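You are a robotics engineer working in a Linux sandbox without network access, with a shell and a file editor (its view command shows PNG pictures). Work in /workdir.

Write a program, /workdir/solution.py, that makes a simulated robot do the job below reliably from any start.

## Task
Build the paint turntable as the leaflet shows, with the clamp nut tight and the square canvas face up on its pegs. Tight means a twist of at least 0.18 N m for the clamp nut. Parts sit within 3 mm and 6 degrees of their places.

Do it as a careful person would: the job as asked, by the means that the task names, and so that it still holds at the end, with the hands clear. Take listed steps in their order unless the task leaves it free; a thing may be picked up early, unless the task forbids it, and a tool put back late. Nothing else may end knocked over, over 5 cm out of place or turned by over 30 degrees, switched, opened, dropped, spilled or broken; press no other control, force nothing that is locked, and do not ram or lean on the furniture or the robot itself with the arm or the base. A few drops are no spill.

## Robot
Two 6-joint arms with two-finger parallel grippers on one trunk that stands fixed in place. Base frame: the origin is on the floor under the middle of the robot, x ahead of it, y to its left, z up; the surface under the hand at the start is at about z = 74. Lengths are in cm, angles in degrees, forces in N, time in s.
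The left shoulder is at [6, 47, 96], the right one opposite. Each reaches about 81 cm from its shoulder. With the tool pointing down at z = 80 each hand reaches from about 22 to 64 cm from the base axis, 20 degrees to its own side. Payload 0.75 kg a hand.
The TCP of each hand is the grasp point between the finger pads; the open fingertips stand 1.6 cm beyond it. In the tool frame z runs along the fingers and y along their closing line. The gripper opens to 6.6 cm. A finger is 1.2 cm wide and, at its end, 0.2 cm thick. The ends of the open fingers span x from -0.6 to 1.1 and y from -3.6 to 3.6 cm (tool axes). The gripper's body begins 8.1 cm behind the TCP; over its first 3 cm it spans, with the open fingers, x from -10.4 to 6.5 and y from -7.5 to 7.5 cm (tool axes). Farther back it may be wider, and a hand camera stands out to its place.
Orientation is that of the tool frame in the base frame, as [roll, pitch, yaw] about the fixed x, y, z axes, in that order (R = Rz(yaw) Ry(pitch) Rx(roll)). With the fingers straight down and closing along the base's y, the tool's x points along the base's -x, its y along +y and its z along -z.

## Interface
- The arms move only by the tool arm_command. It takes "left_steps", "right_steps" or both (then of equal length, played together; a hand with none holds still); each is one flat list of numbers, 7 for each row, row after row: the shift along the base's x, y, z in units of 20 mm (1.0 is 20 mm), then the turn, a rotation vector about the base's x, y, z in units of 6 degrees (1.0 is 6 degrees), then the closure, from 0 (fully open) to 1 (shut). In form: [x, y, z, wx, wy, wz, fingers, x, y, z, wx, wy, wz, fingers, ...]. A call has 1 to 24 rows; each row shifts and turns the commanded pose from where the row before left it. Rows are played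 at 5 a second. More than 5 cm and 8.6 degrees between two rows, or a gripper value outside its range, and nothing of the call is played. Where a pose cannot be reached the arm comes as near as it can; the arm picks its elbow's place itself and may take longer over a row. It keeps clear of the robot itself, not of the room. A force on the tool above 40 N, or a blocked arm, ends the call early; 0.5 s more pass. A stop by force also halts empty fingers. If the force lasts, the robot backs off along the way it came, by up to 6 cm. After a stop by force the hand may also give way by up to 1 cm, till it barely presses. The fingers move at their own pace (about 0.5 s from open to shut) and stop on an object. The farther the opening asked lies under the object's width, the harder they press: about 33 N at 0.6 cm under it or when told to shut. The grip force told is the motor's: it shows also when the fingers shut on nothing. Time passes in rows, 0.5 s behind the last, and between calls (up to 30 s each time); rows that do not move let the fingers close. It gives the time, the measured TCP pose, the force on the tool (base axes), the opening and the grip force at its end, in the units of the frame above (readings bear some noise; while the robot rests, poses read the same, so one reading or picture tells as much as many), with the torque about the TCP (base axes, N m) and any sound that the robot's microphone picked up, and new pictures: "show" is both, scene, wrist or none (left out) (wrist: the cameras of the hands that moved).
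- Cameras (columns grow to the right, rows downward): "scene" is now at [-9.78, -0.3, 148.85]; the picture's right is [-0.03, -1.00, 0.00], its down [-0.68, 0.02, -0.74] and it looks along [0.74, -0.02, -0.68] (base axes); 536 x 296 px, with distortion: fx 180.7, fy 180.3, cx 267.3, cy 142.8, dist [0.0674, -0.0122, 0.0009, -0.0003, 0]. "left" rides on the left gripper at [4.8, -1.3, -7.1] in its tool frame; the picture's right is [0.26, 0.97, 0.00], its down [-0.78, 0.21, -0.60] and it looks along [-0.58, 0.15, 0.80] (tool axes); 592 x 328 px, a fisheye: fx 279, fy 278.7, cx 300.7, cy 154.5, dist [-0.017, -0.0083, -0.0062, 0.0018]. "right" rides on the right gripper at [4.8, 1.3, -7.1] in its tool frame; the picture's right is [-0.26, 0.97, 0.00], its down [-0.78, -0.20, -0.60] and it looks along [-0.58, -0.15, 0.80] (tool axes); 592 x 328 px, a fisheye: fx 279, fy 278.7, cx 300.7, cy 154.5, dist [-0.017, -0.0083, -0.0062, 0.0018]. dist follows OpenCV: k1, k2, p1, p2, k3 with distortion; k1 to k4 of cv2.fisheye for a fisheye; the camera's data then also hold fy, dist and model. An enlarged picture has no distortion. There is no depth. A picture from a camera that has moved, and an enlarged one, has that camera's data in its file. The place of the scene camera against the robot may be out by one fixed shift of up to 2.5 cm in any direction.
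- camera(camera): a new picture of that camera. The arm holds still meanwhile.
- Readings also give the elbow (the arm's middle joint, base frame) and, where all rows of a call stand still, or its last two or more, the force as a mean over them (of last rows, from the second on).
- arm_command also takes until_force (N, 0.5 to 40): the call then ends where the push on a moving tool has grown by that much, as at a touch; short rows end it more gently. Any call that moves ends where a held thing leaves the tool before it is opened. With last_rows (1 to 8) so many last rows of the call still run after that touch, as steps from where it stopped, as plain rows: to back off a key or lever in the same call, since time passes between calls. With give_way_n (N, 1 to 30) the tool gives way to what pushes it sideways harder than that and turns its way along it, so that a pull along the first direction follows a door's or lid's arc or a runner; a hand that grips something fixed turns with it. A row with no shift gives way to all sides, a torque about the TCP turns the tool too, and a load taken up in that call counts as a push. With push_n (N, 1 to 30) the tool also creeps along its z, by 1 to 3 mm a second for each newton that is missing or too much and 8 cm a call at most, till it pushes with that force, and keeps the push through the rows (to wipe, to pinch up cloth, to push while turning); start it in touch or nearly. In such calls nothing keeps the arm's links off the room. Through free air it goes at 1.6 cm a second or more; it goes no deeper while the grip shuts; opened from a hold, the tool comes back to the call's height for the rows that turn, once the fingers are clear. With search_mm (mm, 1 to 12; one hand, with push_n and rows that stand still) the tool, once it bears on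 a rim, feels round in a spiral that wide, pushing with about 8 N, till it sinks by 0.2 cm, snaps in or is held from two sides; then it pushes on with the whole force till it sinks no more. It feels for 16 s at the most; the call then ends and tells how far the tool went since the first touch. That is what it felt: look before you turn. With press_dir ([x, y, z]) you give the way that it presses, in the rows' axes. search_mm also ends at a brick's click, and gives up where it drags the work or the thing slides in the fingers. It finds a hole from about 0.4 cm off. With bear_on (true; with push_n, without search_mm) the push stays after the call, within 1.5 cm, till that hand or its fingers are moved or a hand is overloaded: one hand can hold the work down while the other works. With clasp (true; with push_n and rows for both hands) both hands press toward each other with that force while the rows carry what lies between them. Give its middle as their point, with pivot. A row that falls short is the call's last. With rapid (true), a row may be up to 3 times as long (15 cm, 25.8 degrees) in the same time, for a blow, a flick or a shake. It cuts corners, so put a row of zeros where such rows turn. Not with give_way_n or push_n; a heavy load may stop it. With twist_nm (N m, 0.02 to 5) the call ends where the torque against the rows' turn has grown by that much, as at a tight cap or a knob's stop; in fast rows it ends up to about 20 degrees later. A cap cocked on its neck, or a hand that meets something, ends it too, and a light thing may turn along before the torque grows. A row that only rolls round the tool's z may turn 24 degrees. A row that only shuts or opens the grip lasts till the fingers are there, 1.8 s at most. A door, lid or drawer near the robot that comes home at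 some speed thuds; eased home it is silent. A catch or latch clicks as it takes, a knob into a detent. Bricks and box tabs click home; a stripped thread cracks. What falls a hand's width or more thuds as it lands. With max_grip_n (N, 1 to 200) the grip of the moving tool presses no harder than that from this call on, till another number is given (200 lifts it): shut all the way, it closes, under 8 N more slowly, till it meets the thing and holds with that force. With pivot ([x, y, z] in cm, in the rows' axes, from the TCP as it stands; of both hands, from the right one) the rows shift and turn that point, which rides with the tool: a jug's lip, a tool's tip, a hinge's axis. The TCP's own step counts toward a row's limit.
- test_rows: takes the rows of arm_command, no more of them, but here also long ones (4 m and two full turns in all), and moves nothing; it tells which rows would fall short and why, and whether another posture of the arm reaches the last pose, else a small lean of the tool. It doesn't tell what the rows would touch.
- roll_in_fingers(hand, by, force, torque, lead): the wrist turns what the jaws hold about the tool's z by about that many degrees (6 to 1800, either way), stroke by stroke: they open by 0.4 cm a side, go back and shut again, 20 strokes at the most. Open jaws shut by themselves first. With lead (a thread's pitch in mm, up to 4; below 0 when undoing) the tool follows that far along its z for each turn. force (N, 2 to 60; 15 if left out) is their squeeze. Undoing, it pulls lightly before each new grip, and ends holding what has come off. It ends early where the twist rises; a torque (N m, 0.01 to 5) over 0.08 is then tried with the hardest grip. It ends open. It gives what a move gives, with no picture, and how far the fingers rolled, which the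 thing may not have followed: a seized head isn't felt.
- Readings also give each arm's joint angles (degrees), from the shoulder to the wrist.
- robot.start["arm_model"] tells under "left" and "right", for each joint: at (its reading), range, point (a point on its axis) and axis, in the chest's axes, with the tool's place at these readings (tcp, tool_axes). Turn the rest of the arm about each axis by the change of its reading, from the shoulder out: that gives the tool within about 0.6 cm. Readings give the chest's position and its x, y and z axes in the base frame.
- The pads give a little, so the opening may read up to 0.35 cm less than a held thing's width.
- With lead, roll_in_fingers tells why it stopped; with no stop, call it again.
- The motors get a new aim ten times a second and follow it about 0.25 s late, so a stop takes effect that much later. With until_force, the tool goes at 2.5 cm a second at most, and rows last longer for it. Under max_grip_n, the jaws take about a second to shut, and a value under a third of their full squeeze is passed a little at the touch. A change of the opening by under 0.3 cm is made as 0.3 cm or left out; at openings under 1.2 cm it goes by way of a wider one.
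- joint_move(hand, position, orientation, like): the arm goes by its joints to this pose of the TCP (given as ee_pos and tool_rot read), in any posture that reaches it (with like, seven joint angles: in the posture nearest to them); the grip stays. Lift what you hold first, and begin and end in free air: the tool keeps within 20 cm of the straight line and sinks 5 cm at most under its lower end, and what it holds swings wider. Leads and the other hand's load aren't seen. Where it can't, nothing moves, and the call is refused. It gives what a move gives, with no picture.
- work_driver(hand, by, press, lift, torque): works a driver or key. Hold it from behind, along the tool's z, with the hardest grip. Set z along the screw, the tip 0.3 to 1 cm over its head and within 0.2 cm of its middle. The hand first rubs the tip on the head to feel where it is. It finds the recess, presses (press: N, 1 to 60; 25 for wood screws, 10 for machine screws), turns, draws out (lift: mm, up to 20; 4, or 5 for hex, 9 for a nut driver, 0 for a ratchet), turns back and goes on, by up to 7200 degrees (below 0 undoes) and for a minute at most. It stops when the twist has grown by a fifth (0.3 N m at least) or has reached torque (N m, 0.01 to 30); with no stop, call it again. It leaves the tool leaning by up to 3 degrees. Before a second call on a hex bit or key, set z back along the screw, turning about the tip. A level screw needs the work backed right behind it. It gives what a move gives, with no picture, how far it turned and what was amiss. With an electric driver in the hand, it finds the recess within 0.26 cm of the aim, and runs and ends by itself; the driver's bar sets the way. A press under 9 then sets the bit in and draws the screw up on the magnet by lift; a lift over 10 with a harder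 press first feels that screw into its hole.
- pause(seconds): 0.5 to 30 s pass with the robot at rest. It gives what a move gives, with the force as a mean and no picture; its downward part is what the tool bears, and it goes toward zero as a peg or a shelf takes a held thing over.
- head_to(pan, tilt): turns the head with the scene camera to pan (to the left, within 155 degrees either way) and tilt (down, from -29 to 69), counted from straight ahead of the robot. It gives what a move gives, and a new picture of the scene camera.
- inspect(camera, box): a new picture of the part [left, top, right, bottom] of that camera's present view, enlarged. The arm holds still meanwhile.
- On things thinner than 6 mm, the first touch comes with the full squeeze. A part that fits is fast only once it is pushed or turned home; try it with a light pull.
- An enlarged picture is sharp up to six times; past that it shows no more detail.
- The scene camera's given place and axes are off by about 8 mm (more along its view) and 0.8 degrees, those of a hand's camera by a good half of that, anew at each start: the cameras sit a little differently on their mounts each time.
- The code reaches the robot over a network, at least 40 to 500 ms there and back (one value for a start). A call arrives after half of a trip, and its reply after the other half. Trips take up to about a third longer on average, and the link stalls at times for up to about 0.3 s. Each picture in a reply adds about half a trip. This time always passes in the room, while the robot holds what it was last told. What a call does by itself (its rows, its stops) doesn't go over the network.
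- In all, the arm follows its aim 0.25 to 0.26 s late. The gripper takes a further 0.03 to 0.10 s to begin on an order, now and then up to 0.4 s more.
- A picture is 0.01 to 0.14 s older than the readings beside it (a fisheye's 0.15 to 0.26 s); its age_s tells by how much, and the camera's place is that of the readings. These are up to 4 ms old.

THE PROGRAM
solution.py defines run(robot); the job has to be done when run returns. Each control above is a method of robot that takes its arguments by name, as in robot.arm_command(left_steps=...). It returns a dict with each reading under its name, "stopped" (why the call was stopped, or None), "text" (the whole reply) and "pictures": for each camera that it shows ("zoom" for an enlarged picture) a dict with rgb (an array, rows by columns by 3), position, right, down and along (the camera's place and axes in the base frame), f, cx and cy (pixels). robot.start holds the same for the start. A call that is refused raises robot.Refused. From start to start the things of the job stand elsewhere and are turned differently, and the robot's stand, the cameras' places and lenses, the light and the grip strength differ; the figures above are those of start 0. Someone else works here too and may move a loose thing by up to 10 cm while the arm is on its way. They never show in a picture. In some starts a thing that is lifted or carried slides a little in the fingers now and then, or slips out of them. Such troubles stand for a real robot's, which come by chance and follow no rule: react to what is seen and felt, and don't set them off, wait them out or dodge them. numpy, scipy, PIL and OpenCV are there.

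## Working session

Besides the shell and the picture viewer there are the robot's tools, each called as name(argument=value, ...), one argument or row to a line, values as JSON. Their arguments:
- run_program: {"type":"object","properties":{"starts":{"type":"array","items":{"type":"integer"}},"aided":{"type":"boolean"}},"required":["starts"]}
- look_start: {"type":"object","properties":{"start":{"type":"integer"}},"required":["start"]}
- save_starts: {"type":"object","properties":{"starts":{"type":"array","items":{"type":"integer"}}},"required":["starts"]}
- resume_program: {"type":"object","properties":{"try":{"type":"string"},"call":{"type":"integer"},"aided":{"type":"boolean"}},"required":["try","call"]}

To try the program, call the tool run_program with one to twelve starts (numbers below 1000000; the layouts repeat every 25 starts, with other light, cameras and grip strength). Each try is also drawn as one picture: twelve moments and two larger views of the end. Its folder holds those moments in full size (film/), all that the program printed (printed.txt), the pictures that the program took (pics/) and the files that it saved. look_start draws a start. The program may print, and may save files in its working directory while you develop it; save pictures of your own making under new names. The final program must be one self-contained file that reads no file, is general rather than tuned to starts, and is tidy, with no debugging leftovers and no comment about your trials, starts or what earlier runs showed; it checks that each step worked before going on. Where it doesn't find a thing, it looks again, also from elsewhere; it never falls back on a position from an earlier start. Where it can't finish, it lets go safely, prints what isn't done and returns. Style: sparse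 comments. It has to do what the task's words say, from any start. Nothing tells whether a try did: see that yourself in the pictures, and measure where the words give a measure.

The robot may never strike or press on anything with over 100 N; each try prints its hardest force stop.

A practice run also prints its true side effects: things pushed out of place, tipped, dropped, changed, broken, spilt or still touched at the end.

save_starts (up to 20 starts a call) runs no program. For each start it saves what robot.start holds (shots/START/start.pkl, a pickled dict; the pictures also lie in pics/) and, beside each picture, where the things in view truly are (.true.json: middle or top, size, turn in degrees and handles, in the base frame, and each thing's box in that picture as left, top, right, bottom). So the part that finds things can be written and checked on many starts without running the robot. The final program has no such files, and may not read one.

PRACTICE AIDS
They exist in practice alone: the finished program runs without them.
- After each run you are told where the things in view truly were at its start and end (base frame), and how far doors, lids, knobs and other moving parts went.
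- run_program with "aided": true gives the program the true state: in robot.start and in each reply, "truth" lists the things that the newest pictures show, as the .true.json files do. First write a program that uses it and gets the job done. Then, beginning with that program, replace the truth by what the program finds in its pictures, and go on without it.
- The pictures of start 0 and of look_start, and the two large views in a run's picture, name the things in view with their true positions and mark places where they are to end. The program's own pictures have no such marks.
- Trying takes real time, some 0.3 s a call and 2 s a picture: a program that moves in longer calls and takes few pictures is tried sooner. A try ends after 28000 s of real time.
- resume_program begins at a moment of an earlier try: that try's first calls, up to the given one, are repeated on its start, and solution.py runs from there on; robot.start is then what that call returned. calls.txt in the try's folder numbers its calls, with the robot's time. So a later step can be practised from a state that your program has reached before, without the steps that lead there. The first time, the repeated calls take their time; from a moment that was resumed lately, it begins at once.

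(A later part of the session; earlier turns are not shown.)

run_program(
  starts=[0,1,2,4,6,12],
  aided=true,
)

```text
start 0: the program ran to its end; ended at 1791 s after 1004 calls; force stops 0; side effects: none; picture: runs/067_start0/film.png
truly, at the start (base frame, cm): thrust bearing middle [30.4, 17.9, 75.4], turned 171.0 degrees; turntable hub middle [40.3, 24.5, 77.5], turned -90.0 degrees; turntable arm middle [51.3, 28.6, 75.5], turned -80.0 degrees; turntable arm middle [56.8, 26.0, 75.5], turned -90.0 degrees; thick washer middle [43.8, 15.3, 75.1], turned 20.0 degrees; canvas peg middle [40.2, 19.5, 77.0], turned -88.0 degrees; canvas peg middle [61.5, 31.9, 77.0], turned -167.0 degrees; canvas peg middle [48.7, 14.2, 77.0], turned -155.0 degrees; canvas peg middle [29.1, 27.6, 77.0], turned 117.0 degrees; square canvas middle [45.8, -41.6, 82.5], turned -90.0 degrees; splash wall middle [45.8, -21.9, 80.4], turned 0.0 degrees; splash wall middle [45.8, -26.4, 80.4], turned 0.0 degrees; splash wall middle [45.8, -30.9, 80.4], turned 0.0 degrees; splash wall middle [45.8, -35.4, 80.4], turned 0.0 degrees; clamp nut middle [63.6, 27.0, 75.2], turned 63.0 degrees; turntable base middle [45.8, -4.0, 77.2], turned -90.0 degrees
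truly, at the end (base frame, cm): thrust bearing middle [45.8, -4.0, 77.2], turned -61.0 degrees; turntable hub middle [45.8, -4.0, 80.3], turned 131.0 degrees; turntable arm middle [45.8, -4.0, 80.8], turned 45.0 degrees; turntable arm middle [45.8, -4.0, 80.8], turned 135.0 degrees; thick washer middle [45.7, -4.0, 81.6], turned -131.0 degrees; canvas peg middle [41.2, 0.5, 82.4], turned -71.0 degrees; canvas peg middle [41.3, -8.5, 82.4], turned -78.0 degrees; canvas peg middle [50.3, -8.5, 82.4], turned -82.0 degrees; canvas peg middle [50.2, 0.6, 82.4], turned 174.0 degrees; square canvas middle [45.6, -4.2, 84.4], turned -180.0 degrees; splash wall middle [33.1, -4.1, 81.6], turned 90.0 degrees; splash wall middle [44.8, -16.8, 83.0], turned 0.0 degrees; splash wall middle [45.7, 8.9, 81.6], turned 0.0 degrees; splash wall middle [58.5, -4.0, 81.6], turned 90.0 degrees; clamp nut middle [45.8, -4.0, 82.5], turned 100.0 degrees
. -0.  0. -0.]
 * 900  wall [-0.05 -0.33  2.28 -1.24  0.72  0.03] 0.89 gap 0.2 [([45.7, 6.7, 86.0], 0.0, 19)]
witness 0.76 1183 [ 0.  0.  0. -0. -0.  0.]
 * 904  wall [-0.42  0.03  0.69 -1.92  1.08  0.47] 0.64 gap 0.2 [([45.6, 6.9, 84.3], 0.0, 20)]
witness 0.75 1171 [ 0.  0.  0. -0. -0.  0.]
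 * 918  wall [ 0.02  0.06 -0.07  2.92 -0.15  0.02] 0.89 gap 0.23 [([45.8, 6.7, 83.6], 0.0, 23)]
righting 22.915336205178576 0 0.6330053021485029
witness 0.74 1313 [-0.  0.  0.  0. -0. -0.]
   sight_built 922 wall [ 0.01 -0.01  0.07 -1.27 -0.25  0.01] score 0.94[([45.7, 8.9, 81.6], 0.0, 1)] 0.0s
## checkpoint s11 call 922 clock 1662.4
leg wall right lean 0 [ 0.11  0.   11.1 ] True 0.0 [ 46.07 -16.33  76.1 ]
   spot 924 wall True 0.66[ 46.17 -26.2   74.91] 0.1s
   spot 926 wall True 0.80[ 46.11 -26.31  74.98] 0.1s
witness 0.70 1887 [-0.01  0.   -0.    0.    0.    0.  ]
 * 934  wall [ 0.48 -0.15  5.13 -0.12  0.25 -0.09] 0.84 gap 0.2 [([45.8, -21.8, 80.4], 0.0, 3), ([45.9, -16.8, 87.1], 0.0, 1)]
witness 0.69 1771 [ 0.  0. -0.  0.  0.  0.]
 * 938  wall [ 0.1   0.01  3.22  0.13 -0.22 -0.18] 0.86 gap 0.2 [([45.8, -21.8, 80.4], 0.0, 3), ([45.4, -16.6, 85.3], 0.0, 0)]
witness 0.69 1729 [ 0.02 -0.   -0.    0.    0.    0.  ]
 * 958  wall [-0.9  -0.15  0.89 -0.62  6.47 -0.1 ] 0.84 gap 0.23 [([45.8, -21.8, 80.4], 0.0, 3), ([44.9, -16.7, 83.0], 0.0, 7)]
witness 0.64 2027 [-0.01 -0.   -0.    0.    0.   -0.  ]
   sight_built 965 wall [-0.14 -0.38  0.03  0.45  5.55  0.41] score 0.81[([44.8, -16.8, 83.0], 0.0, 7)] 0.1s
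## checkpoint s12 call 965 clock 1727.9
leg wall right lean 0 [ 0.11  0.   11.1 ] True 0.0 [33.2  -3.61 76.1 ]
   spot 967 wall True 0.67[ 46.46 -21.69  74.93] 0.1s
   spot 969 wall True 0.86[ 46.33 -21.74  75.02] 0.1s
witness 0.62 1369 [-0.01  0.01 -0.    0.    0.    0.  ]
 * 978  wall [ 0.2   0.52  5.53  3.19 -0.26  0.35] 0.90 gap 0.2 [([33.1, -3.8, 87.1], 91.0, 4)]
witness 0.59 1318 [-0.01 -0.   -0.    0.    0.   -0.  ]
 * 983  wall [-0.01 -0.05  3.35  0.03 -0.09  0.03] 0.93 gap 0.2 [([32.9, -4.1, 84.9], 90.0, 0)]
witness 0.62 1288 [-0.01  0.01 -0.    0.    0.    0.  ]
 * 1000  wall [-0.01 -0.09  0.25  0.18 -0.36  0.04] 0.95 gap 0.2 [([33.0, -4.1, 81.7], 90.0, 0)]
witness 0.58 1518 [ 0.02 -0.02  0.    0.   -0.    0.  ]
   sight_built 1003 wall [ 0.   -0.07  0.11  0.01  0.63  0.05] score 0.96[([33.1, -4.1, 81.6], 90.0, 1)] 0.0s
## checkpoint s13 call 1003 clock 1785.5

DONE [0, 1, 2, 3, 4, 5, 6, 7, 8, 9, 10, 11, 12, 13] calls 1004 clock 1790.6 real 3139 cpu 172 mem 647

start 1: the program ran to its end; ended at 1483 s after 865 calls; force stops 0; side effects: spin wall1 is still touched; picture: runs/067_start1/film.png
truly, at the start (base frame, cm): thrust bearing middle [62.1, 14.4, 75.4], turned 18.0 degrees; turntable hub middle [58.9, 21.7, 77.5], turned 7.0 degrees; turntable arm middle [49.8, 21.0, 75.5], turned -90.0 degrees; turntable arm middle [44.6, 34.4, 75.4], turned 94.0 degrees; thick washer middle [28.9, 30.3, 75.1], turned -35.0 degrees; canvas peg middle [45.5, 14.0, 77.0], turned 177.0 degrees; canvas peg middle [54.3, 34.5, 77.0], turned -84.0 degrees; canvas peg middle [28.2, 13.2, 76.1], turned 51.0 degrees; canvas peg middle [33.9, 9.9, 77.0], turned -141.0 degrees; square canvas middle [45.8, -46.5, 82.5], turned -90.0 degrees;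 splash wall middle [45.8, -26.8, 80.4], turned 0.0 degrees; splash wall middle [45.8, -31.3, 80.4], turned 0.0 degrees; splash wall middle [45.8, -35.8, 80.4], turned 0.0 degrees; splash wall middle [45.8, -40.3, 80.4], turned 0.0 degrees; clamp nut middle [28.3, 35.6, 75.3], turned -15.0 degrees; turntable base middle [45.8, -9.0, 77.2], turned -90.0 degrees
truly, at the end (base frame, cm): thrust bearing middle [45.8, -9.0, 77.2], turned 15.0 degrees; turntable hub middle [45.8, -9.0, 80.3], turned 39.0 degrees; turntable arm middle [45.8, -9.0, 80.8], turned 42.0 degrees; turntable arm middle [45.8, -9.0, 80.8], turned -47.0 degrees; thick washer middle [45.8, -9.0, 81.6], turned 134.0 degrees; canvas peg middle [41.4, -4.3, 82.4], turned -173.0 degrees; canvas peg middle [50.5, -4.7, 82.4], turned -73.0 degrees; canvas peg middle [41.1, -13.2, 82.4], turned -154.0 degrees; canvas peg middle [50.1, -13.6, 82.4], turned 148.0 degrees; square canvas middle [45.6, -8.8, 84.4], turned 177.0 degrees; splash wall middle [45.8, -26.7, 80.4], turned 0.0 degrees; splash wall middle [46.4, 2.6, 84.0], turned 0.0 degrees; splash wall middle [45.8, -35.7, 80.4], turned 0.0 degrees; splash wall middle [58.7, -8.9, 81.6], turned 90.0 degrees; clamp nut middle [45.8, -9.0, 82.5], turned 72.0 degrees; turntable base middle [45.8, -9.0, 77.2], turned -90.0 degrees
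 0.4  -0.06  0.74  0.09 -2.36 -0.45] 0.84 gap 0.23 [([46.4, 2.9, 84.0], 0.0, 10)]
witness 0.80 1027 [ 0.01  0.    0.   -0.   -0.    0.  ]
 * 835  wall [ 0.43 -0.05  0.66  0.11 -2.26 -0.4 ] 0.84 gap 0.23 [([46.4, 2.9, 84.0], 0.0, 10)]
witness 0.82 1046 [ 0.01  0.01  0.   -0.   -0.   -0.  ]
 * 847  wall [ 0.49 -0.05  0.58  1.01 -2.03 -0.45] 0.79 gap 0.23 [([46.4, 2.9, 84.0], 0.0, 11)]
witness 0.81 1019 [-0.02  0.01  0.   -0.   -0.    0.  ]
 * 856  wall [ 0.6  -0.02  0.44  1.02 -2.11 -0.19] 0.87 gap 0.21 [([46.4, 2.8, 84.0], 0.0, 11)]
witness 0.80 1021 [-0.   -0.01  0.    0.   -0.    0.  ]
 * 863  wall [ 0.35 -0.07  0.26  3.18  0.21 -0.3 ] 0.80 gap 0.23 [([46.4, 2.6, 84.0], 0.0, 13)]
Setback: the right arm cannot reach that far
Traceback (most recent call last):
  File "/workdir/src/l_job.py", line 109, in persist
    return step()
  File "/workdir/src/l_job.py", line 130, in <lambda>
    ("the left wall is not in", lambda: self.stand_wall(0)),
                                        ~~~~~~~~~~~~~~~^^^
  File "/workdir/src/k_panels.py", line 65, in stand_wall
    self.insert(hand, leg.seat, leg.tool)
    ~~~~~~~~~~~^^^^^^^^^^^^^^^^^^^^^^^^^^
  File "/workdir/src/i_build.py", line 158, in insert
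    hand.settle(shifted(tool, EZ * (seat.catch + 0.45)), 0.12, hand.held.T[:3, 3], (1, 1, 0.3) + seat.kind.lever)
    ~~~~~~~~~~~^^^^^^^^^^^^^^^^^^^^^^^^^^^^^^^^^^^^^^^^^^^^^^^^^^^^^^^^^^^^^^^^^^^^^^^^^^^^^^^^^^^^^^^^^^^^^^^^^^
  File "/workdir/src/e_arm.py", line 179, in settle
    self.go(T, free=free) if miss > 0.5 else self.inch(T, point, weight, free)
    ~~~~~~~^^^^^^^^^^^^^^
  File "/workdir/src/e_arm.py", line 152, in go
    raise Trouble(f"the {self.name} arm cannot reach that far")
dev.Trouble: the right arm cannot reach that far

During handling of the above exception, another exception occurred:

Traceback (most recent call last):
  File "/workdir/head.py", line 36, in full
    b.persist(step); save(b,f's{k}'); done.append(k)
    ~~~~~~~~~^^^^^^
  File "/workdir/src/l_job.py", line 114, in persist
    self.free_hands()
    ~~~~~~~~~~~~~~~^^
  File "/workdir/src/l_job.py", line 94, in free_hands
    hand.go(shifted(hand.T, 4 * EZ), step=1.2, free=False)
    ~~~~~~~^^^^^^^^^^^^^^^^^^^^^^^^^^^^^^^^^^^^^^^^^^^^^^^
  File "/workdir/src/e_arm.py", line 152, in go
    raise Trouble(f"the {self.name} arm cannot reach that far")
dev.Trouble: the right arm cannot reach that far

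DONE [0, 1, 2, 3, 4, 5, 6, 7, 8, 9, 10] calls 865 clock 1483.1 real 2609 cpu 160 mem 681

start 2: the program ran to its end; ended at 519 s after 338 calls; force stops 0; side effects: none; picture: runs/067_start2/film.png
truly, at the start (base frame, cm): thrust bearing middle [45.0, 27.4, 75.4], turned 21.0 degrees; turntable hub middle [51.7, 27.4, 77.5], turned -104.0 degrees; turntable arm middle [59.8, 29.8, 75.5], turned -74.0 degrees; turntable arm middle [68.6, 23.9, 75.5], turned 96.0 degrees; thick washer middle [38.3, 38.5, 74.9], turned -24.0 degrees; canvas peg middle [49.1, 36.3, 77.0], turned -147.0 degrees; canvas peg middle [37.9, 1.1, 76.1], turned -142.0 degrees; canvas peg middle [43.3, 14.4, 77.0], turned 55.0 degrees; canvas peg middle [45.5, 40.7, 76.1], turned -66.0 degrees; square canvas middle [55.8, -41.6, 82.5], turned -90.0 degrees; splash wall middle [55.8, -21.9, 80.4], turned 0.0 degrees; splash wall middle [55.8, -26.4, 80.4], turned 0.0 degrees; splash wall middle [55.8, -30.9, 80.4], turned 0.0 degrees; splash wall middle [55.8, -35.4, 80.4], turned 0.0 degrees; clamp nut middle [38.3, 26.5, 75.4], turned 154.0 degrees; turntable base middle [55.8, -4.0, 77.2], turned -90.0 degrees
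truly, at the end (base frame, cm): turntable hub middle [55.8, -4.0, 80.3], turned -88.0 degrees; turntable arm middle [55.8, -4.0, 80.8], turned -178.0 degrees; turntable arm middle [68.6, 23.9, 75.5], turned 96.0 degrees; thick washer middle [38.3, 38.5, 74.9], turned -24.0 degrees; canvas peg middle [49.1, 36.3, 77.0], turned -147.0 degrees; canvas peg middle [37.9, 1.1, 76.1], turned -142.0 degrees; canvas peg middle [43.3, 14.4, 77.0], turned 55.0 degrees; canvas peg middle [45.5, 40.7, 76.1], turned -66.0 degrees; square canvas middle [55.8, -41.6, 82.5], turned -90.0 degrees; splash wall middle [55.8, -21.8, 80.4], turned 0.0 degrees; splash wall middle [55.8, -26.3, 80.4], turned 0.0 degrees; splash wall middle [55.8, -30.8, 80.4], turned 0.0 degrees; splash wall middle [55.8, -35.3, 80.4], turned 0.0 degrees; clamp nut middle [38.3, 26.5, 75.3], turned 154.0 degrees
 1)]
 * 296  yellow arm [ 0.01 -0.02 -0.    0.48 -0.79  0.03] 0.79 gap 2.3 [([55.8, -4.1, 80.8], -178.0, 1)]
   sight_part 300 yellow arm h -0.01 tilt 0.1 score 0.93[([55.8, -4.0, 80.8], -178.0, 0)] 2.0s
## checkpoint s3 call 300 clock 471.7
route inf 2
Setback: the blue arm is out of reach
witness 0.73 2040 [-0.03  0.   -0.   -0.    0.   -0.  ]
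   survey peg[38.7  1.4 76.1]0.72 peg[44.1 14.8 77. ]0.71 peg[46.2 41.1 76.1]0.70 peg[49.8 36.7 77. ]0.66 wash[38.8 38.8 75. ]0.63 blue[69.3 24.4 75.4]0.57 clam[38.8 26.7 75.6]0.57 7.6s
route inf 2
Setback: the blue arm is out of reach
witness 0.75 2034 [-0. -0. -0. -0.  0. -0.]
   survey peg[38.7  1.4 76.1]0.72 peg[44.1 14.8 77. ]0.70 peg[46.2 41.1 76.1]0.70 peg[49.8 36.7 77. ]0.66 wash[38.8 38.8 75. ]0.64 blue[69.3 24.4 75.4]0.57 clam[38.8 26.7 75.6]0.57 7.7s
route inf 2
Setback: the blue arm is out of reach
witness 0.75 2033 [-0.  0. -0. -0.  0. -0.]
   survey peg[38.7  1.4 76.1]0.72 peg[44.1 14.8 77. ]0.71 peg[46.2 41.1 76.1]0.70 peg[49.8 36.7 77. ]0.65 wash[38.7 38.7 75.1]0.63 clam[38.8 26.7 75.6]0.57 blue[69.3 24.4 75.4]0.57 7.8s
route inf 2
Setback: the blue arm is out of reach
witness 0.75 2031 [ 0. -0. -0. -0.  0.  0.]
   survey peg[38.7  1.4 76.1]0.72 peg[44.1 14.8 77. ]0.70 peg[46.2 41.1 76.1]0.70 peg[49.8 36.7 77. ]0.66 wash[38.7 38.7 75.1]0.64 clam[38.8 26.7 75.6]0.58 blue[69.3 24.4 75.4]0.57 8.0s
route inf 2
Setback: the blue arm is out of reach
witness 0.75 2031 [ 0. -0. -0. -0.  0.  0.]
   survey peg[38.7  1.4 76.1]0.72 peg[44.1 14.8 77. ]0.71 peg[46.2 41.1 76.1]0.69 peg[49.8 36.7 77. ]0.65 wash[38.7 38.7 75.1]0.63 blue[69.3 24.4 75.4]0.57 clam[38.8 26.7 75.6]0.57 8.0s
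route inf 2
Setback: the blue arm is out of reach
Traceback (most recent call last):
  File "/workdir/head.py", line 36, in full
    b.persist(step); save(b,f's{k}'); done.append(k)
    ~~~~~~~~~^^^^^^
  File "/workdir/src/l_job.py", line 109, in persist
    return step()
  File "/workdir/src/l_job.py", line 123, in <lambda>
    ("the blue arm is not fitted", lambda: self.fit(BLUE_SEAT)),
                                           ~~~~~~~~^^^^^^^^^^^
  File "/workdir/src/l_job.py", line 65, in fit
    self.install([seat])
    ~~~~~~~~~~~~^^^^^^^^
  File "/workdir/src/l_job.py", line 15, in install
    leg = self.fetch(seats)
  File "/workdir/src/i_build.py", line 98, in fetch
    raise Trouble(f"the {kind.name} is out of reach")
dev.Trouble: the blue arm is out of reach

DONE [0, 1, 2, 3] calls 338 clock 513.7 real 641 cpu 81 mem 523

start 4: the program ran to its end; ended at 806 s after 449 calls; force stops 2, the hardest at 43 N; side effects: none; picture: runs/067_start4/film.png
truly, at the start (base frame, cm): thrust bearing middle [43.4, 22.2, 75.4], turned 140.0 degrees; turntable hub middle [38.6, 33.3, 77.5], turned 143.0 degrees; turntable arm middle [54.8, 26.0, 75.5], turned -90.0 degrees; turntable arm middle [63.7, 33.1, 75.5], turned -66.0 degrees; thick washer middle [52.0, 13.7, 75.1], turned -66.0 degrees; canvas peg middle [50.8, 24.4, 77.0], turned 8.0 degrees; canvas peg middle [64.5, 21.2, 77.0], turned 9.0 degrees; canvas peg middle [48.0, 37.2, 77.0], turned 156.0 degrees; canvas peg middle [32.9, 16.2, 76.1], turned -88.0 degrees; square canvas middle [50.8, -41.6, 82.5], turned -90.0 degrees; splash wall middle [50.8, -22.2, 80.4], turned 0.0 degrees; splash wall middle [50.8, -26.7, 80.4], turned 0.0 degrees; splash wall middle [50.8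, -31.2, 80.4], turned 0.0 degrees; splash wall middle [50.8, -35.7, 80.4], turned 0.0 degrees; clamp nut middle [32.1, 24.8, 74.6], turned -61.0 degrees; turntable base middle [50.8, -4.0, 77.2], turned -90.0 degrees
truly, at the end (base frame, cm): turntable arm middle [51.2, -4.0, 80.8], turned 36.0 degrees; turntable arm middle [51.1, -4.0, 80.8], turned -54.0 degrees; thick washer middle [51.1, -4.0, 81.6], turned -134.0 degrees; canvas peg middle [54.8, 23.7, 76.1], turned 79.0 degrees; canvas peg middle [71.6, 20.5, 75.2], turned -130.0 degrees; canvas peg middle [52.0, 36.6, 76.1], turned 79.0 degrees; canvas peg middle [32.9, 16.2, 76.1], turned -88.0 degrees; square canvas middle [50.9, -41.6, 82.5], turned -91.0 degrees; splash wall middle [51.0, -22.3, 80.4], turned -1.0 degrees; splash wall middle [51.0, -26.8, 80.4], turned -1.0 degrees; splash wall middle [51.0, -31.3, 80.4], turned -1.0 degrees; splash wall middle [50.9, -35.8, 80.4], turned -1.0 degrees; clamp nut middle [32.9, 26.3, 74.6], turned 25.0 degrees; turntable base middle [51.2, -4.0, 77.2], turned -90.0 degrees; turntable board middle [51.2, -4.0, 75.4], turned -91.0 degrees
98 73.92] 0.8s
   spot 402 clamp nut True 0.29[31.9  25.07 74.82] 0.2s
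Setback: the fingers missed the clamp nut
witness 0.69 2086 [ 0.04  0.    0.   -0.   -0.   -0.  ]
   survey clam[31.9 25.5 75.6]0.68 peg[51.1 24.5 77. ]0.67 peg[32.9 16.4 76.1]0.67 peg[64.8 21.2 77. ]0.62 peg[48.4 37.4 77. ]0.62 7.8s
leg clamp nut left lean 34 [-0.46  0.    2.05] True 0.0 [50.9  -3.76 81.89]
   spot 419 clamp nut True 0.75[32.45 26.29 74.82] 0.3s
   spot 419 peg True 0.87[32.54 15.99 73.92] 0.8s
   spot 422 clamp nut True 0.29[31.92 25.28 74.82] 0.3s
   STOP 424 stopped in row 1 (left hand): the force on the tool passed its limit at 43 N (the readings are from after the stop); the commanded pose is now the measured one
Setback: the left arm was stopped: stopped in row 1 (left hand): the force on the tool passed its limit at 43 N (the readings are from after the stop); the commanded pose is now the measured one
witness 0.73 2048 [ 0.01  0.01  0.   -0.   -0.   -0.  ]
   survey peg[32.9 16.4 76.1]0.67 peg[51.2 24.5 77. ]0.66 clam[31.9 25.9 75.6]0.65 peg[64.9 21.2 77. ]0.62 peg[48.4 37.3 77. ]0.61 7.2s
leg clamp nut left lean 34 [-0.46  0.    2.05] True 0.0 [50.91 -3.75 81.89]
   spot 437 clamp nut True 0.76[32.45 26.77 74.82] 0.3s
   spot 437 peg True 0.87[32.54 15.98 73.92] 0.7s
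   spot 440 clamp nut True 0.46[32.04 25.64 74.82] 0.3s
leg clamp nut left lean 42 [-0.57  0.    1.98] True 0.0 [50.91 -3.75 81.89]
   spot 443 clamp nut True 0.62[32.37 25.54 74.82] 0.3s
   spot 443 peg False 0.87[32.54 15.98 73.92] 0.1s
   spot 445 clamp nut True 0.64[32.08 25.35 74.82] 0.3s
Setback: the fingers missed the clamp nut
Traceback (most recent call last):
  File "/workdir/head.py", line 36, in full
    b.persist(step); save(b,f's{k}'); done.append(k)
    ~~~~~~~~~^^^^^^
  File "/workdir/src/l_job.py", line 109, in persist
    return step()
  File "/workdir/src/l_job.py", line 125, in <lambda>
    ("the clamp nut is not on the stud", lambda: self.install([NUT_SEAT])),
                                                 ~~~~~~~~~~~~^^^^^^^^^^^^
  File "/workdir/src/l_job.py", line 15, in install
    leg = self.fetch(seats)
  File "/workdir/src/i_build.py", line 105, in fetch
    if self.pick(leg.hand, leg.thing, leg.G):
       ~~~~~~~~~^^^^^^^^^^^^^^^^^^^^^^^^^^^^
  File "/workdir/src/h_handle.py", line 137, in pick
    raise Trouble(f"the fingers missed the {kind.name}")
dev.Trouble: the fingers missed the clamp nut

DONE [0, 1, 2, 3, 4, 5] calls 449 clock 806.1 real 994 cpu 104 mem 690

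start 6: the program ran to its end; ended at 1509 s after 866 calls; force stops 0; side effects: none; picture: runs/067_start6/film.png
truly, at the start (base frame, cm): thrust bearing middle [30.5, 41.1, 75.0], turned 23.0 degrees; turntable hub middle [42.7, 43.2, 76.5], turned 12.0 degrees; turntable arm middle [63.5, 30.5, 75.2], turned 91.0 degrees; turntable arm middle [56.8, 26.0, 75.5], turned -90.0 degrees; thick washer middle [54.2, 38.3, 75.1], turned 166.0 degrees; canvas peg middle [28.3, 18.8, 76.1], turned -52.0 degrees; canvas peg middle [47.5, 15.0, 77.0], turned -120.0 degrees; canvas peg middle [28.1, 35.5, 76.1], turned -130.0 degrees; canvas peg middle [49.5, 32.3, 77.0], turned -140.0 degrees; square canvas middle [45.8, -41.6, 82.5], turned -90.0 degrees; splash wall middle [45.8, -21.9, 80.4], turned 0.0 degrees; splash wall middle [45.8, -26.4, 80.4], turned 0.0 degrees; splash wall middle [45.8, -30.9, 80.4], turned 0.0 degrees; splash wall middle [45.8, -35.4, 80.4], turned 0.0 degrees; clamp nut middle [45.8, 27.1, 75.5], turned -169.0 degrees; turntable base middle [45.8, -4.0, 77.2], turned -90.0 degrees
truly, at the end (base frame, cm): thrust bearing middle [45.8, -4.0, 77.2], turned -108.0 degrees; turntable hub middle [45.8, -4.0, 80.3], turned 129.0 degrees; turntable arm middle [45.8, -4.0, 80.8], turned -137.0 degrees; turntable arm middle [45.8, -4.0, 80.8], turned 133.0 degrees; thick washer middle [45.8, -4.0, 81.6], turned 30.0 degrees; canvas peg middle [42.3, 37.0, 76.1], turned -93.0 degrees; canvas peg middle [50.5, 0.3, 82.4], turned 28.0 degrees; canvas peg middle [41.4, 0.7, 82.4], turned 136.0 degrees; canvas peg middle [50.1, -8.7, 82.4], turned 60.0 degrees; square canvas middle [45.6, -4.2, 84.4], turned 177.0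 degrees; splash wall middle [33.1, -4.0, 81.6], turned 90.0 degrees; splash wall middle [45.8, 8.7, 81.6], turned 0.0 degrees; splash wall middle [58.7, -4.1, 81.6], turned 90.0 degrees; splash wall middle [45.5, -16.7, 83.0], turned 0.0 degrees; clamp nut middle [45.8, -4.0, 82.5], turned -105.0 degrees
   -0.   -0.   -0.  ]
 * 773  wall [-0.34 -0.09  2.31 -0.73  0.03 -0.48] 0.92 gap 0.23 [([45.3, 6.9, 86.1], 0.0, 19)]
witness 0.79 1140 [ 0.  0.  0. -0. -0. -0.]
 * 778  wall [-0.13 -0.04  0.55 -0.08  0.71  0.18] 0.94 gap 0.23 [([45.7, 6.9, 84.3], 0.0, 20)]
witness 0.80 1085 [-0.  0.  0. -0. -0.  0.]
 * 783  wall [-0.05  0.07 -0.17  0.76  0.1   0.05] 0.93 gap 0.23 [([45.8, 6.9, 83.6], 0.0, 21)]
righting 20.7578581561319 0.25 0.18865188940591818
witness 0.76 1278 [ 0.01 -0.02 -0.    0.   -0.    0.  ]
   sight_built 787 wall [ 0.    0.03  0.12  0.72 -0.29  0.06] score 0.91[([45.8, 8.7, 81.6], 0.0, 1)] 0.0s
## checkpoint s11 call 787 clock 1392.0
leg wall right lean 0 [ 0.11  0.   11.1 ] True 0.0 [ 45.56 -16.51  76.1 ]
   spot 789 wall True 0.90[ 45.34 -35.57  75.  ] 0.1s
   spot 791 wall True 0.89[ 45.28 -35.64  74.99] 0.1s
witness 0.74 1791 [-0.   -0.01 -0.    0.   -0.   -0.  ]
 * 798  wall [ 0.75  0.09  5.59 -1.03 -1.42  0.32] 0.87 gap 0.23 [([45.8, -21.8, 80.4], 0.0, 3), ([46.2, -16.6, 87.3], 0.0, 2)]
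witness 0.72 1752 [-0. -0. -0.  0.  0. -0.]
 * 802  wall [ 0.2  -0.03  2.9   0.1  -0.12  0.4 ] 0.84 gap 0.23 [([45.8, -21.8, 80.4], 0.0, 3), ([45.6, -16.8, 84.9], 0.0, 0)]
witness 0.73 1698 [-0. -0. -0.  0.  0.  0.]
 * 822  wall [-0.78 -0.14  0.82  0.3   6.69 -0.18] 0.81 gap 0.23 [([45.8, -21.8, 80.4], 0.0, 3), ([45.0, -16.8, 83.0], 0.0, 7)]
witness 0.68 1950 [ 0. -0. -0.  0.  0. -0.]
   sight_built 830 wall [-0.07 -0.27  0.02  0.2   4.91  0.43] score 0.73[([44.8, -16.8, 83.0], 0.0, 7)] 0.1s
## checkpoint s12 call 830 clock 1453.2
leg wall right lean 0 [ 0.11  0.   11.1 ] True 0.0 [32.64 -3.84 76.1 ]
   spot 832 wall True 0.76[ 45.45 -21.8   74.96] 0.0s
   spot 834 wall True 0.79[ 46.25 -21.95  75.05] 0.1s
witness 0.66 1264 [-0.01 -0.03  0.    0.   -0.   -0.  ]
 * 842  wall [ 0.1  -0.82  5.56 -1.01 -0.38 -0.6 ] 0.89 gap 0.23 [([33.1, -4.8, 87.0], 90.0, 1)]
witness 0.68 1164 [-0.01  0.   -0.    0.   -0.   -0.  ]
 * 846  wall [ 0.04 -0.04  3.32  0.03 -0.27  0.5 ] 0.91 gap 0.23 [([33.1, -4.1, 84.7], 91.0, 0)]
witness 0.68 1115 [-0.02  0.01 -0.    0.    0.    0.  ]
 * 862  wall [ 0.01 -0.03  0.16  0.44 -0.12  0.31] 0.94 gap 0.23 [([33.0, -4.1, 81.7], 90.0, 0)]
witness 0.63 1475 [ 0.02  0.02 -0.    0.   -0.   -0.  ]
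   sight_built 865 wall [ 0.01  0.02  0.07 -0.07  1.1   0.07] score 0.97[([33.1, -4.0, 81.6], 90.0, 1)] 0.1s
## checkpoint s13 call 865 clock 1503.5

DONE [0, 1, 2, 3, 4, 5, 6, 7, 8, 9, 10, 11, 12, 13] calls 866 clock 1508.7 real 2539 cpu 156 mem 704

start 12: the program ran to its end; ended at 299 s after 159 calls; force stops 6, the hardest at 57 N; side effects: spin board is still touched; picture: runs/067_start12/film.png
truly, at the start (base frame, cm): thrust bearing middle [36.6, 21.8, 75.4], turned 165.0 degrees; turntable hub middle [49.0, 24.9, 77.5], turned -62.0 degrees; turntable arm middle [54.8, 26.0, 75.5], turned -90.0 degrees; turntable arm middle [61.1, 27.4, 75.5], turned 76.0 degrees; thick washer middle [34.1, 13.8, 75.1], turned 101.0 degrees; canvas peg middle [42.1, 39.3, 76.0], turned -52.0 degrees; canvas peg middle [68.5, 24.8, 76.2], turned -95.0 degrees; canvas peg middle [53.5, 37.8, 77.0], turned -91.0 degrees; canvas peg middle [35.7, 28.2, 76.0], turned 119.0 degrees; square canvas middle [50.8, -41.6, 82.5], turned -90.0 degrees; splash wall middle [50.8, -21.9, 80.4], turned 0.0 degrees; splash wall middle [50.8, -26.4, 80.4], turned 0.0 degrees; splash wall middle [50.8, -30.9, 80.4], turned 0.0 degrees; splash wall middle [50.8, -35.4, 80.4], turned 0.0 degrees; clamp nut middle [48.4, 38.7, 75.5], turned 75.0 degrees; turntable base middle [50.8, -4.0, 77.2], turned -90.0 degrees
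truly, at the end (base frame, cm): thrust bearing middle [36.6, 21.8, 75.4], turned 165.0 degrees; turntable hub middle [49.0, 24.9, 77.5], turned -62.0 degrees; turntable arm middle [54.8, 26.0, 75.5], turned -90.0 degrees; turntable arm middle [61.1, 27.4, 75.5], turned 76.0 degrees; thick washer middle [34.1, 13.8, 75.1], turned 101.0 degrees; canvas peg middle [42.1, 39.3, 76.0], turned -52.0 degrees; canvas peg middle [68.5, 24.8, 76.2], turned -95.0 degrees; canvas peg middle [53.5, 37.8, 77.0], turned -91.0 degrees; canvas peg middle [35.7, 28.2, 76.1], turned 119.0 degrees; square canvas middle [50.8, -41.6, 82.5], turned -90.0 degrees; splash wall middle [50.8, -21.9, 80.4], turned 0.0 degrees; splash wall middle [50.8, -26.4, 80.4], turned 0.0 degrees; splash wall middle [50.8, -30.9, 80.4], turned 0.0 degrees; splash wall middle [50.8, -35.4, 80.4], turned 0.0 degrees; clamp nut middle [48.4, 38.7, 75.5], turned 75.0 degrees; turntable base middle [50.8, -4.0, 77.2], turned -90.0 degrees
clam[48.7 39.2 75.6]0.77 thru[36.9 22.3 75.5]0.76 yell[55.2 26.5 75.4]0.71 blue[61.5 27.9 75.4]0.66 peg[68.9 25.4 76.1]0.64 peg[53.9 38.4 77. ]0.64 peg[42.5 39.9 75.9]0.61 hub[49.4 25.4 77.5]0.55 peg[36.  28.8 75.9]0.54 12.4s
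route 3.906363867977677 20
leg thrust bearing left lean 14 [0.42 0.   1.9 ] False 0.0 [40.64  1.98 76.1 ]
   spot 152 thrust bearing True 0.67[36.96 22.31 74.82] 0.2s
   spot 152 washer True 0.61[34.49 14.35 74.94] 0.1s
   spot 152 peg True 0.67[34.15 27.73 75.71] 0.2s
   spot 154 thrust bearing True 0.61[36.96 22.34 74.82] 0.2s
   STOP 159 stopped in row 3 (left hand): the force on the tool passed its limit at 43 N (the readings are from after the stop); the commanded pose is now the measured one
Setback: the left arm was stopped: stopped in row 3 (left hand): the force on the tool passed its limit at 43 N (the readings are from after the stop); the commanded pose is now the measured one
Traceback (most recent call last):
  File "/workdir/head.py", line 36, in full
    b.persist(step); save(b,f's{k}'); done.append(k)
    ~~~~~~~~~^^^^^^
  File "/workdir/src/l_job.py", line 109, in persist
    return step()
  File "/workdir/src/l_job.py", line 24, in perch_bearing
    self.install([BEARING_SEAT])
    ~~~~~~~~~~~~^^^^^^^^^^^^^^^^
  File "/workdir/src/l_job.py", line 15, in install
    leg = self.fetch(seats)
  File "/workdir/src/i_build.py", line 105, in fetch
    if self.pick(leg.hand, leg.thing, leg.G):
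       ~~~~~~~~~^^^^^^^^^^^^^^^^^^^^^^^^^^^^
  File "/workdir/src/h_handle.py", line 132, in pick
    hand.settle(tool, 0.15, weight=(1, 1, 1.5, 1, 1, 1), tries=5)
    ~~~~~~~~~~~^^^^^^^^^^^^^^^^^^^^^^^^^^^^^^^^^^^^^^^^^^^^^^^^^^
  File "/workdir/src/e_arm.py", line 179, in settle
    self.go(T, free=free) if miss > 0.5 else self.inch(T, point, weight, free)
    ~~~~~~~^^^^^^^^^^^^^^
  File "/workdir/src/e_arm.py", line 153, in go
    self.follow(path, free)
    ~~~~~~~~~~~^^^^^^^^^^^^
  File "/workdir/src/e_arm.py", line 141, in follow
    self.play(aims + aims[-1:] * 2 + [self.led(path[-1], 0)])
    ~~~~~~~~~^^^^^^^^^^^^^^^^^^^^^^^^^^^^^^^^^^^^^^^^^^^^^^^^
  File "/workdir/src/e_arm.py", line 132, in play
    raise Trouble(f"the {self.name} arm was stopped: {self.reply['stopped']}")
dev.Trouble: the left arm was stopped: stopped in row 3 (left hand): the force on the tool passed its limit at 43 N (the readings are from after the stop); the commanded pose is now the measured one

DONE [] calls 159 clock 299.2 real 383 cpu 97 mem 392
```

```bash
cd /workdir && cat tmp/mon.txt | paste - - - | awk '{print $1,$4,$8,$9}' | sed -n '1~6p' | head -12; grep -v '^witness' runs/067_start12/printed.txt | cut -c1-230 | head -40
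```

```text
18:18:53 332 3652 0.00
18:24:53 2351 1632 0.73
18:30:53 2069 1915 0.33
18:36:53 2050 1934 0.16
18:42:53 1992 1992 0.02
18:48:54 1995 1989 0.19
18:54:54 1986 1997 0.23
19:00:54 2003 1981 0.14
19:06:54 881 3103 0.09
19:12:54 585 3399 0.43
19:18:54 296 3688 0.00
19:24:54 295 3689 0.00
   survey wash[34.4 14.3 75.2]0.84 clam[48.7 39.2 75.6]0.77 thru[36.9 22.3 75.5]0.76 yell[55.1 26.6 75.4]0.73 blue[61.5 28.  75.4]0.66 peg[68.9 25.4 76.1]0.65 peg[53.9 38.4 77. ]0.64 peg[42.2 39.7 76.3]0.61 peg[36.  28.8 75.9]0.55
## checkpoint cal call 54 clock 100.1
route 3.9129358243860963 20
leg thrust bearing left lean 14 [0.42 0.   1.9 ] False 0.0 [40.63  2.01 76.1 ]
   spot 57 thrust bearing True 0.71[36.85 22.31 74.82] 0.6s
   spot 57 washer False 0.84[34.39 14.3  74.93] 0.2s
   spot 57 peg True 0.52[34.02 27.83 75.68] 0.5s
   spot 59 thrust bearing True 0.68[36.88 22.3  74.82] 0.3s
   STOP 62 stopped in row 3 (left hand): the force on the tool passed its limit at 52 N (the readings are from after the stop); the commanded pose is now the measured one
Setback: the left arm was stopped: stopped in row 3 (left hand): the force on the tool passed its limit at 52 N (the readings are from after the stop); the commanded pose is now the measured one
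   survey wash[34.4 14.3 75.2]0.83 clam[48.7 39.2 75.6]0.76 thru[37.  22.4 75.3]0.75 yell[55.2 26.6 75.4]0.73 blue[61.5 28.  75.4]0.66 peg[68.9 25.4 76.1]0.65 peg[53.9 38.4 77. ]0.64 peg[42.4 39.9 75.9]0.60 hub[49.4 25.5 77.5]0.55
route 4.011276948441546 20
leg thrust bearing left lean 14 [0.42 0.   1.9 ] False 0.0 [40.62  2.   76.1 ]
   spot 75 thrust bearing True 0.74[36.86 22.33 74.82] 0.3s
   spot 75 washer False 0.83[34.4  14.3  74.93] 0.1s
   spot 75 peg True 0.41[34.04 27.86 75.66] 0.2s
   spot 77 thrust bearing True 0.69[36.94 22.3  74.82] 0.3s
   STOP 79 stopped in row 3 (left hand): the force on the tool passed its limit at 42 N (the readings are from after the stop); the commanded pose is now the measured one
Setback: the left arm was stopped: stopped in row 3 (left hand): the force on the tool passed its limit at 42 N (the readings are from after the stop); the commanded pose is now the measured one
   survey wash[34.4 14.3 75.2]0.81 clam[48.7 39.2 75.6]0.77 thru[36.9 22.3 75.5]0.75 yell[55.2 26.5 75.4]0.71 blue[61.5 28.  75.4]0.66 peg[68.9 25.4 76.1]0.65 peg[53.9 38.4 77. ]0.64 peg[42.5 39.9 75.9]0.61 hub[49.4 25.5 77.5]0.54
route 3.909191226670292 20
leg thrust bearing left lean 14 [0.42 0.   1.9 ] False 0.0 [40.62  2.   76.1 ]
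   spot 92 thrust bearing True 0.71[36.84 22.29 74.82] 0.3s
   spot 92 washer False 0.81[34.41 14.3  74.92] 0.1s
   spot 92 peg True 0.41[34.03 27.79 75.71] 0.3s
   spot 94 thrust bearing True 0.69[36.91 22.28 74.82] 0.2s
   STOP 97 stopped in row 4 (left hand): the force on the tool passed its limit at 40 N (the readings are from after the stop); the commanded pose is now the measured one
Setback: the left arm was stopped: stopped in row 4 (left hand): the force on the tool passed its limit at 40 N (the readings are from after the stop); the commanded pose is now the measured one
   survey wash[34.4 14.3 75.2]0.81 clam[48.7 39.2 75.6]0.76 thru[36.9 22.3 75.5]0.75 yell[55.2 26.5 75.4]0.71 blue[61.5 28.  75.4]0.66 peg[68.9 25.4 76.1]0.64 peg[53.9 38.4 77. ]0.64 peg[42.5 39.9 75.9]0.61 hub[49.4 25.4 77.5]0.55
route 3.9075153379849445 20
leg thrust bearing left lean 14 [0.42 0.   1.9 ] False 0.0 [40.63  1.99 76.1 ]
   spot 110 thrust bearing True 0.70[36.89 22.33 74.82] 0.2s
   spot 110 washer True 0.34[34.39 14.38 74.99] 0.2s
   spot 110 peg True 0.43[34.06 27.79 75.74] 0.3s
   spot 112 thrust bearing True 0.66[36.94 22.26 74.82] 0.2s
   STOP 120 stopped in row 1 (left hand): the force on the tool passed its limit at 57 N (the readings are from after the stop); the commanded pose is now the measured one
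Setback: the left arm was stopped: stopped in row 1 (left hand): the force on the tool passed its limit at 57 N (the readings are from after the stop); the commanded pose is now the measured one
   survey wash[34.4 14.3 75.2]0.81 clam[48.7 39.2 75.6]0.77 thru[36.9 22.3 75.5]0.75 yell[55.2 26.5 75.4]0.71 blue[61.5 28.  75.5]0.65 peg[68.9 25.4 76.1]0.64 peg[53.9 38.4 77. ]0.64 peg[42.2 39.7 76.3]0.60 peg[36.  28.7 75.9]0.56
route 3.908529572109331 20
leg thrust bearing left lean 14 [0.42 0.   1.9 ] False 0.0 [40.63  1.99 76.1 ]
```

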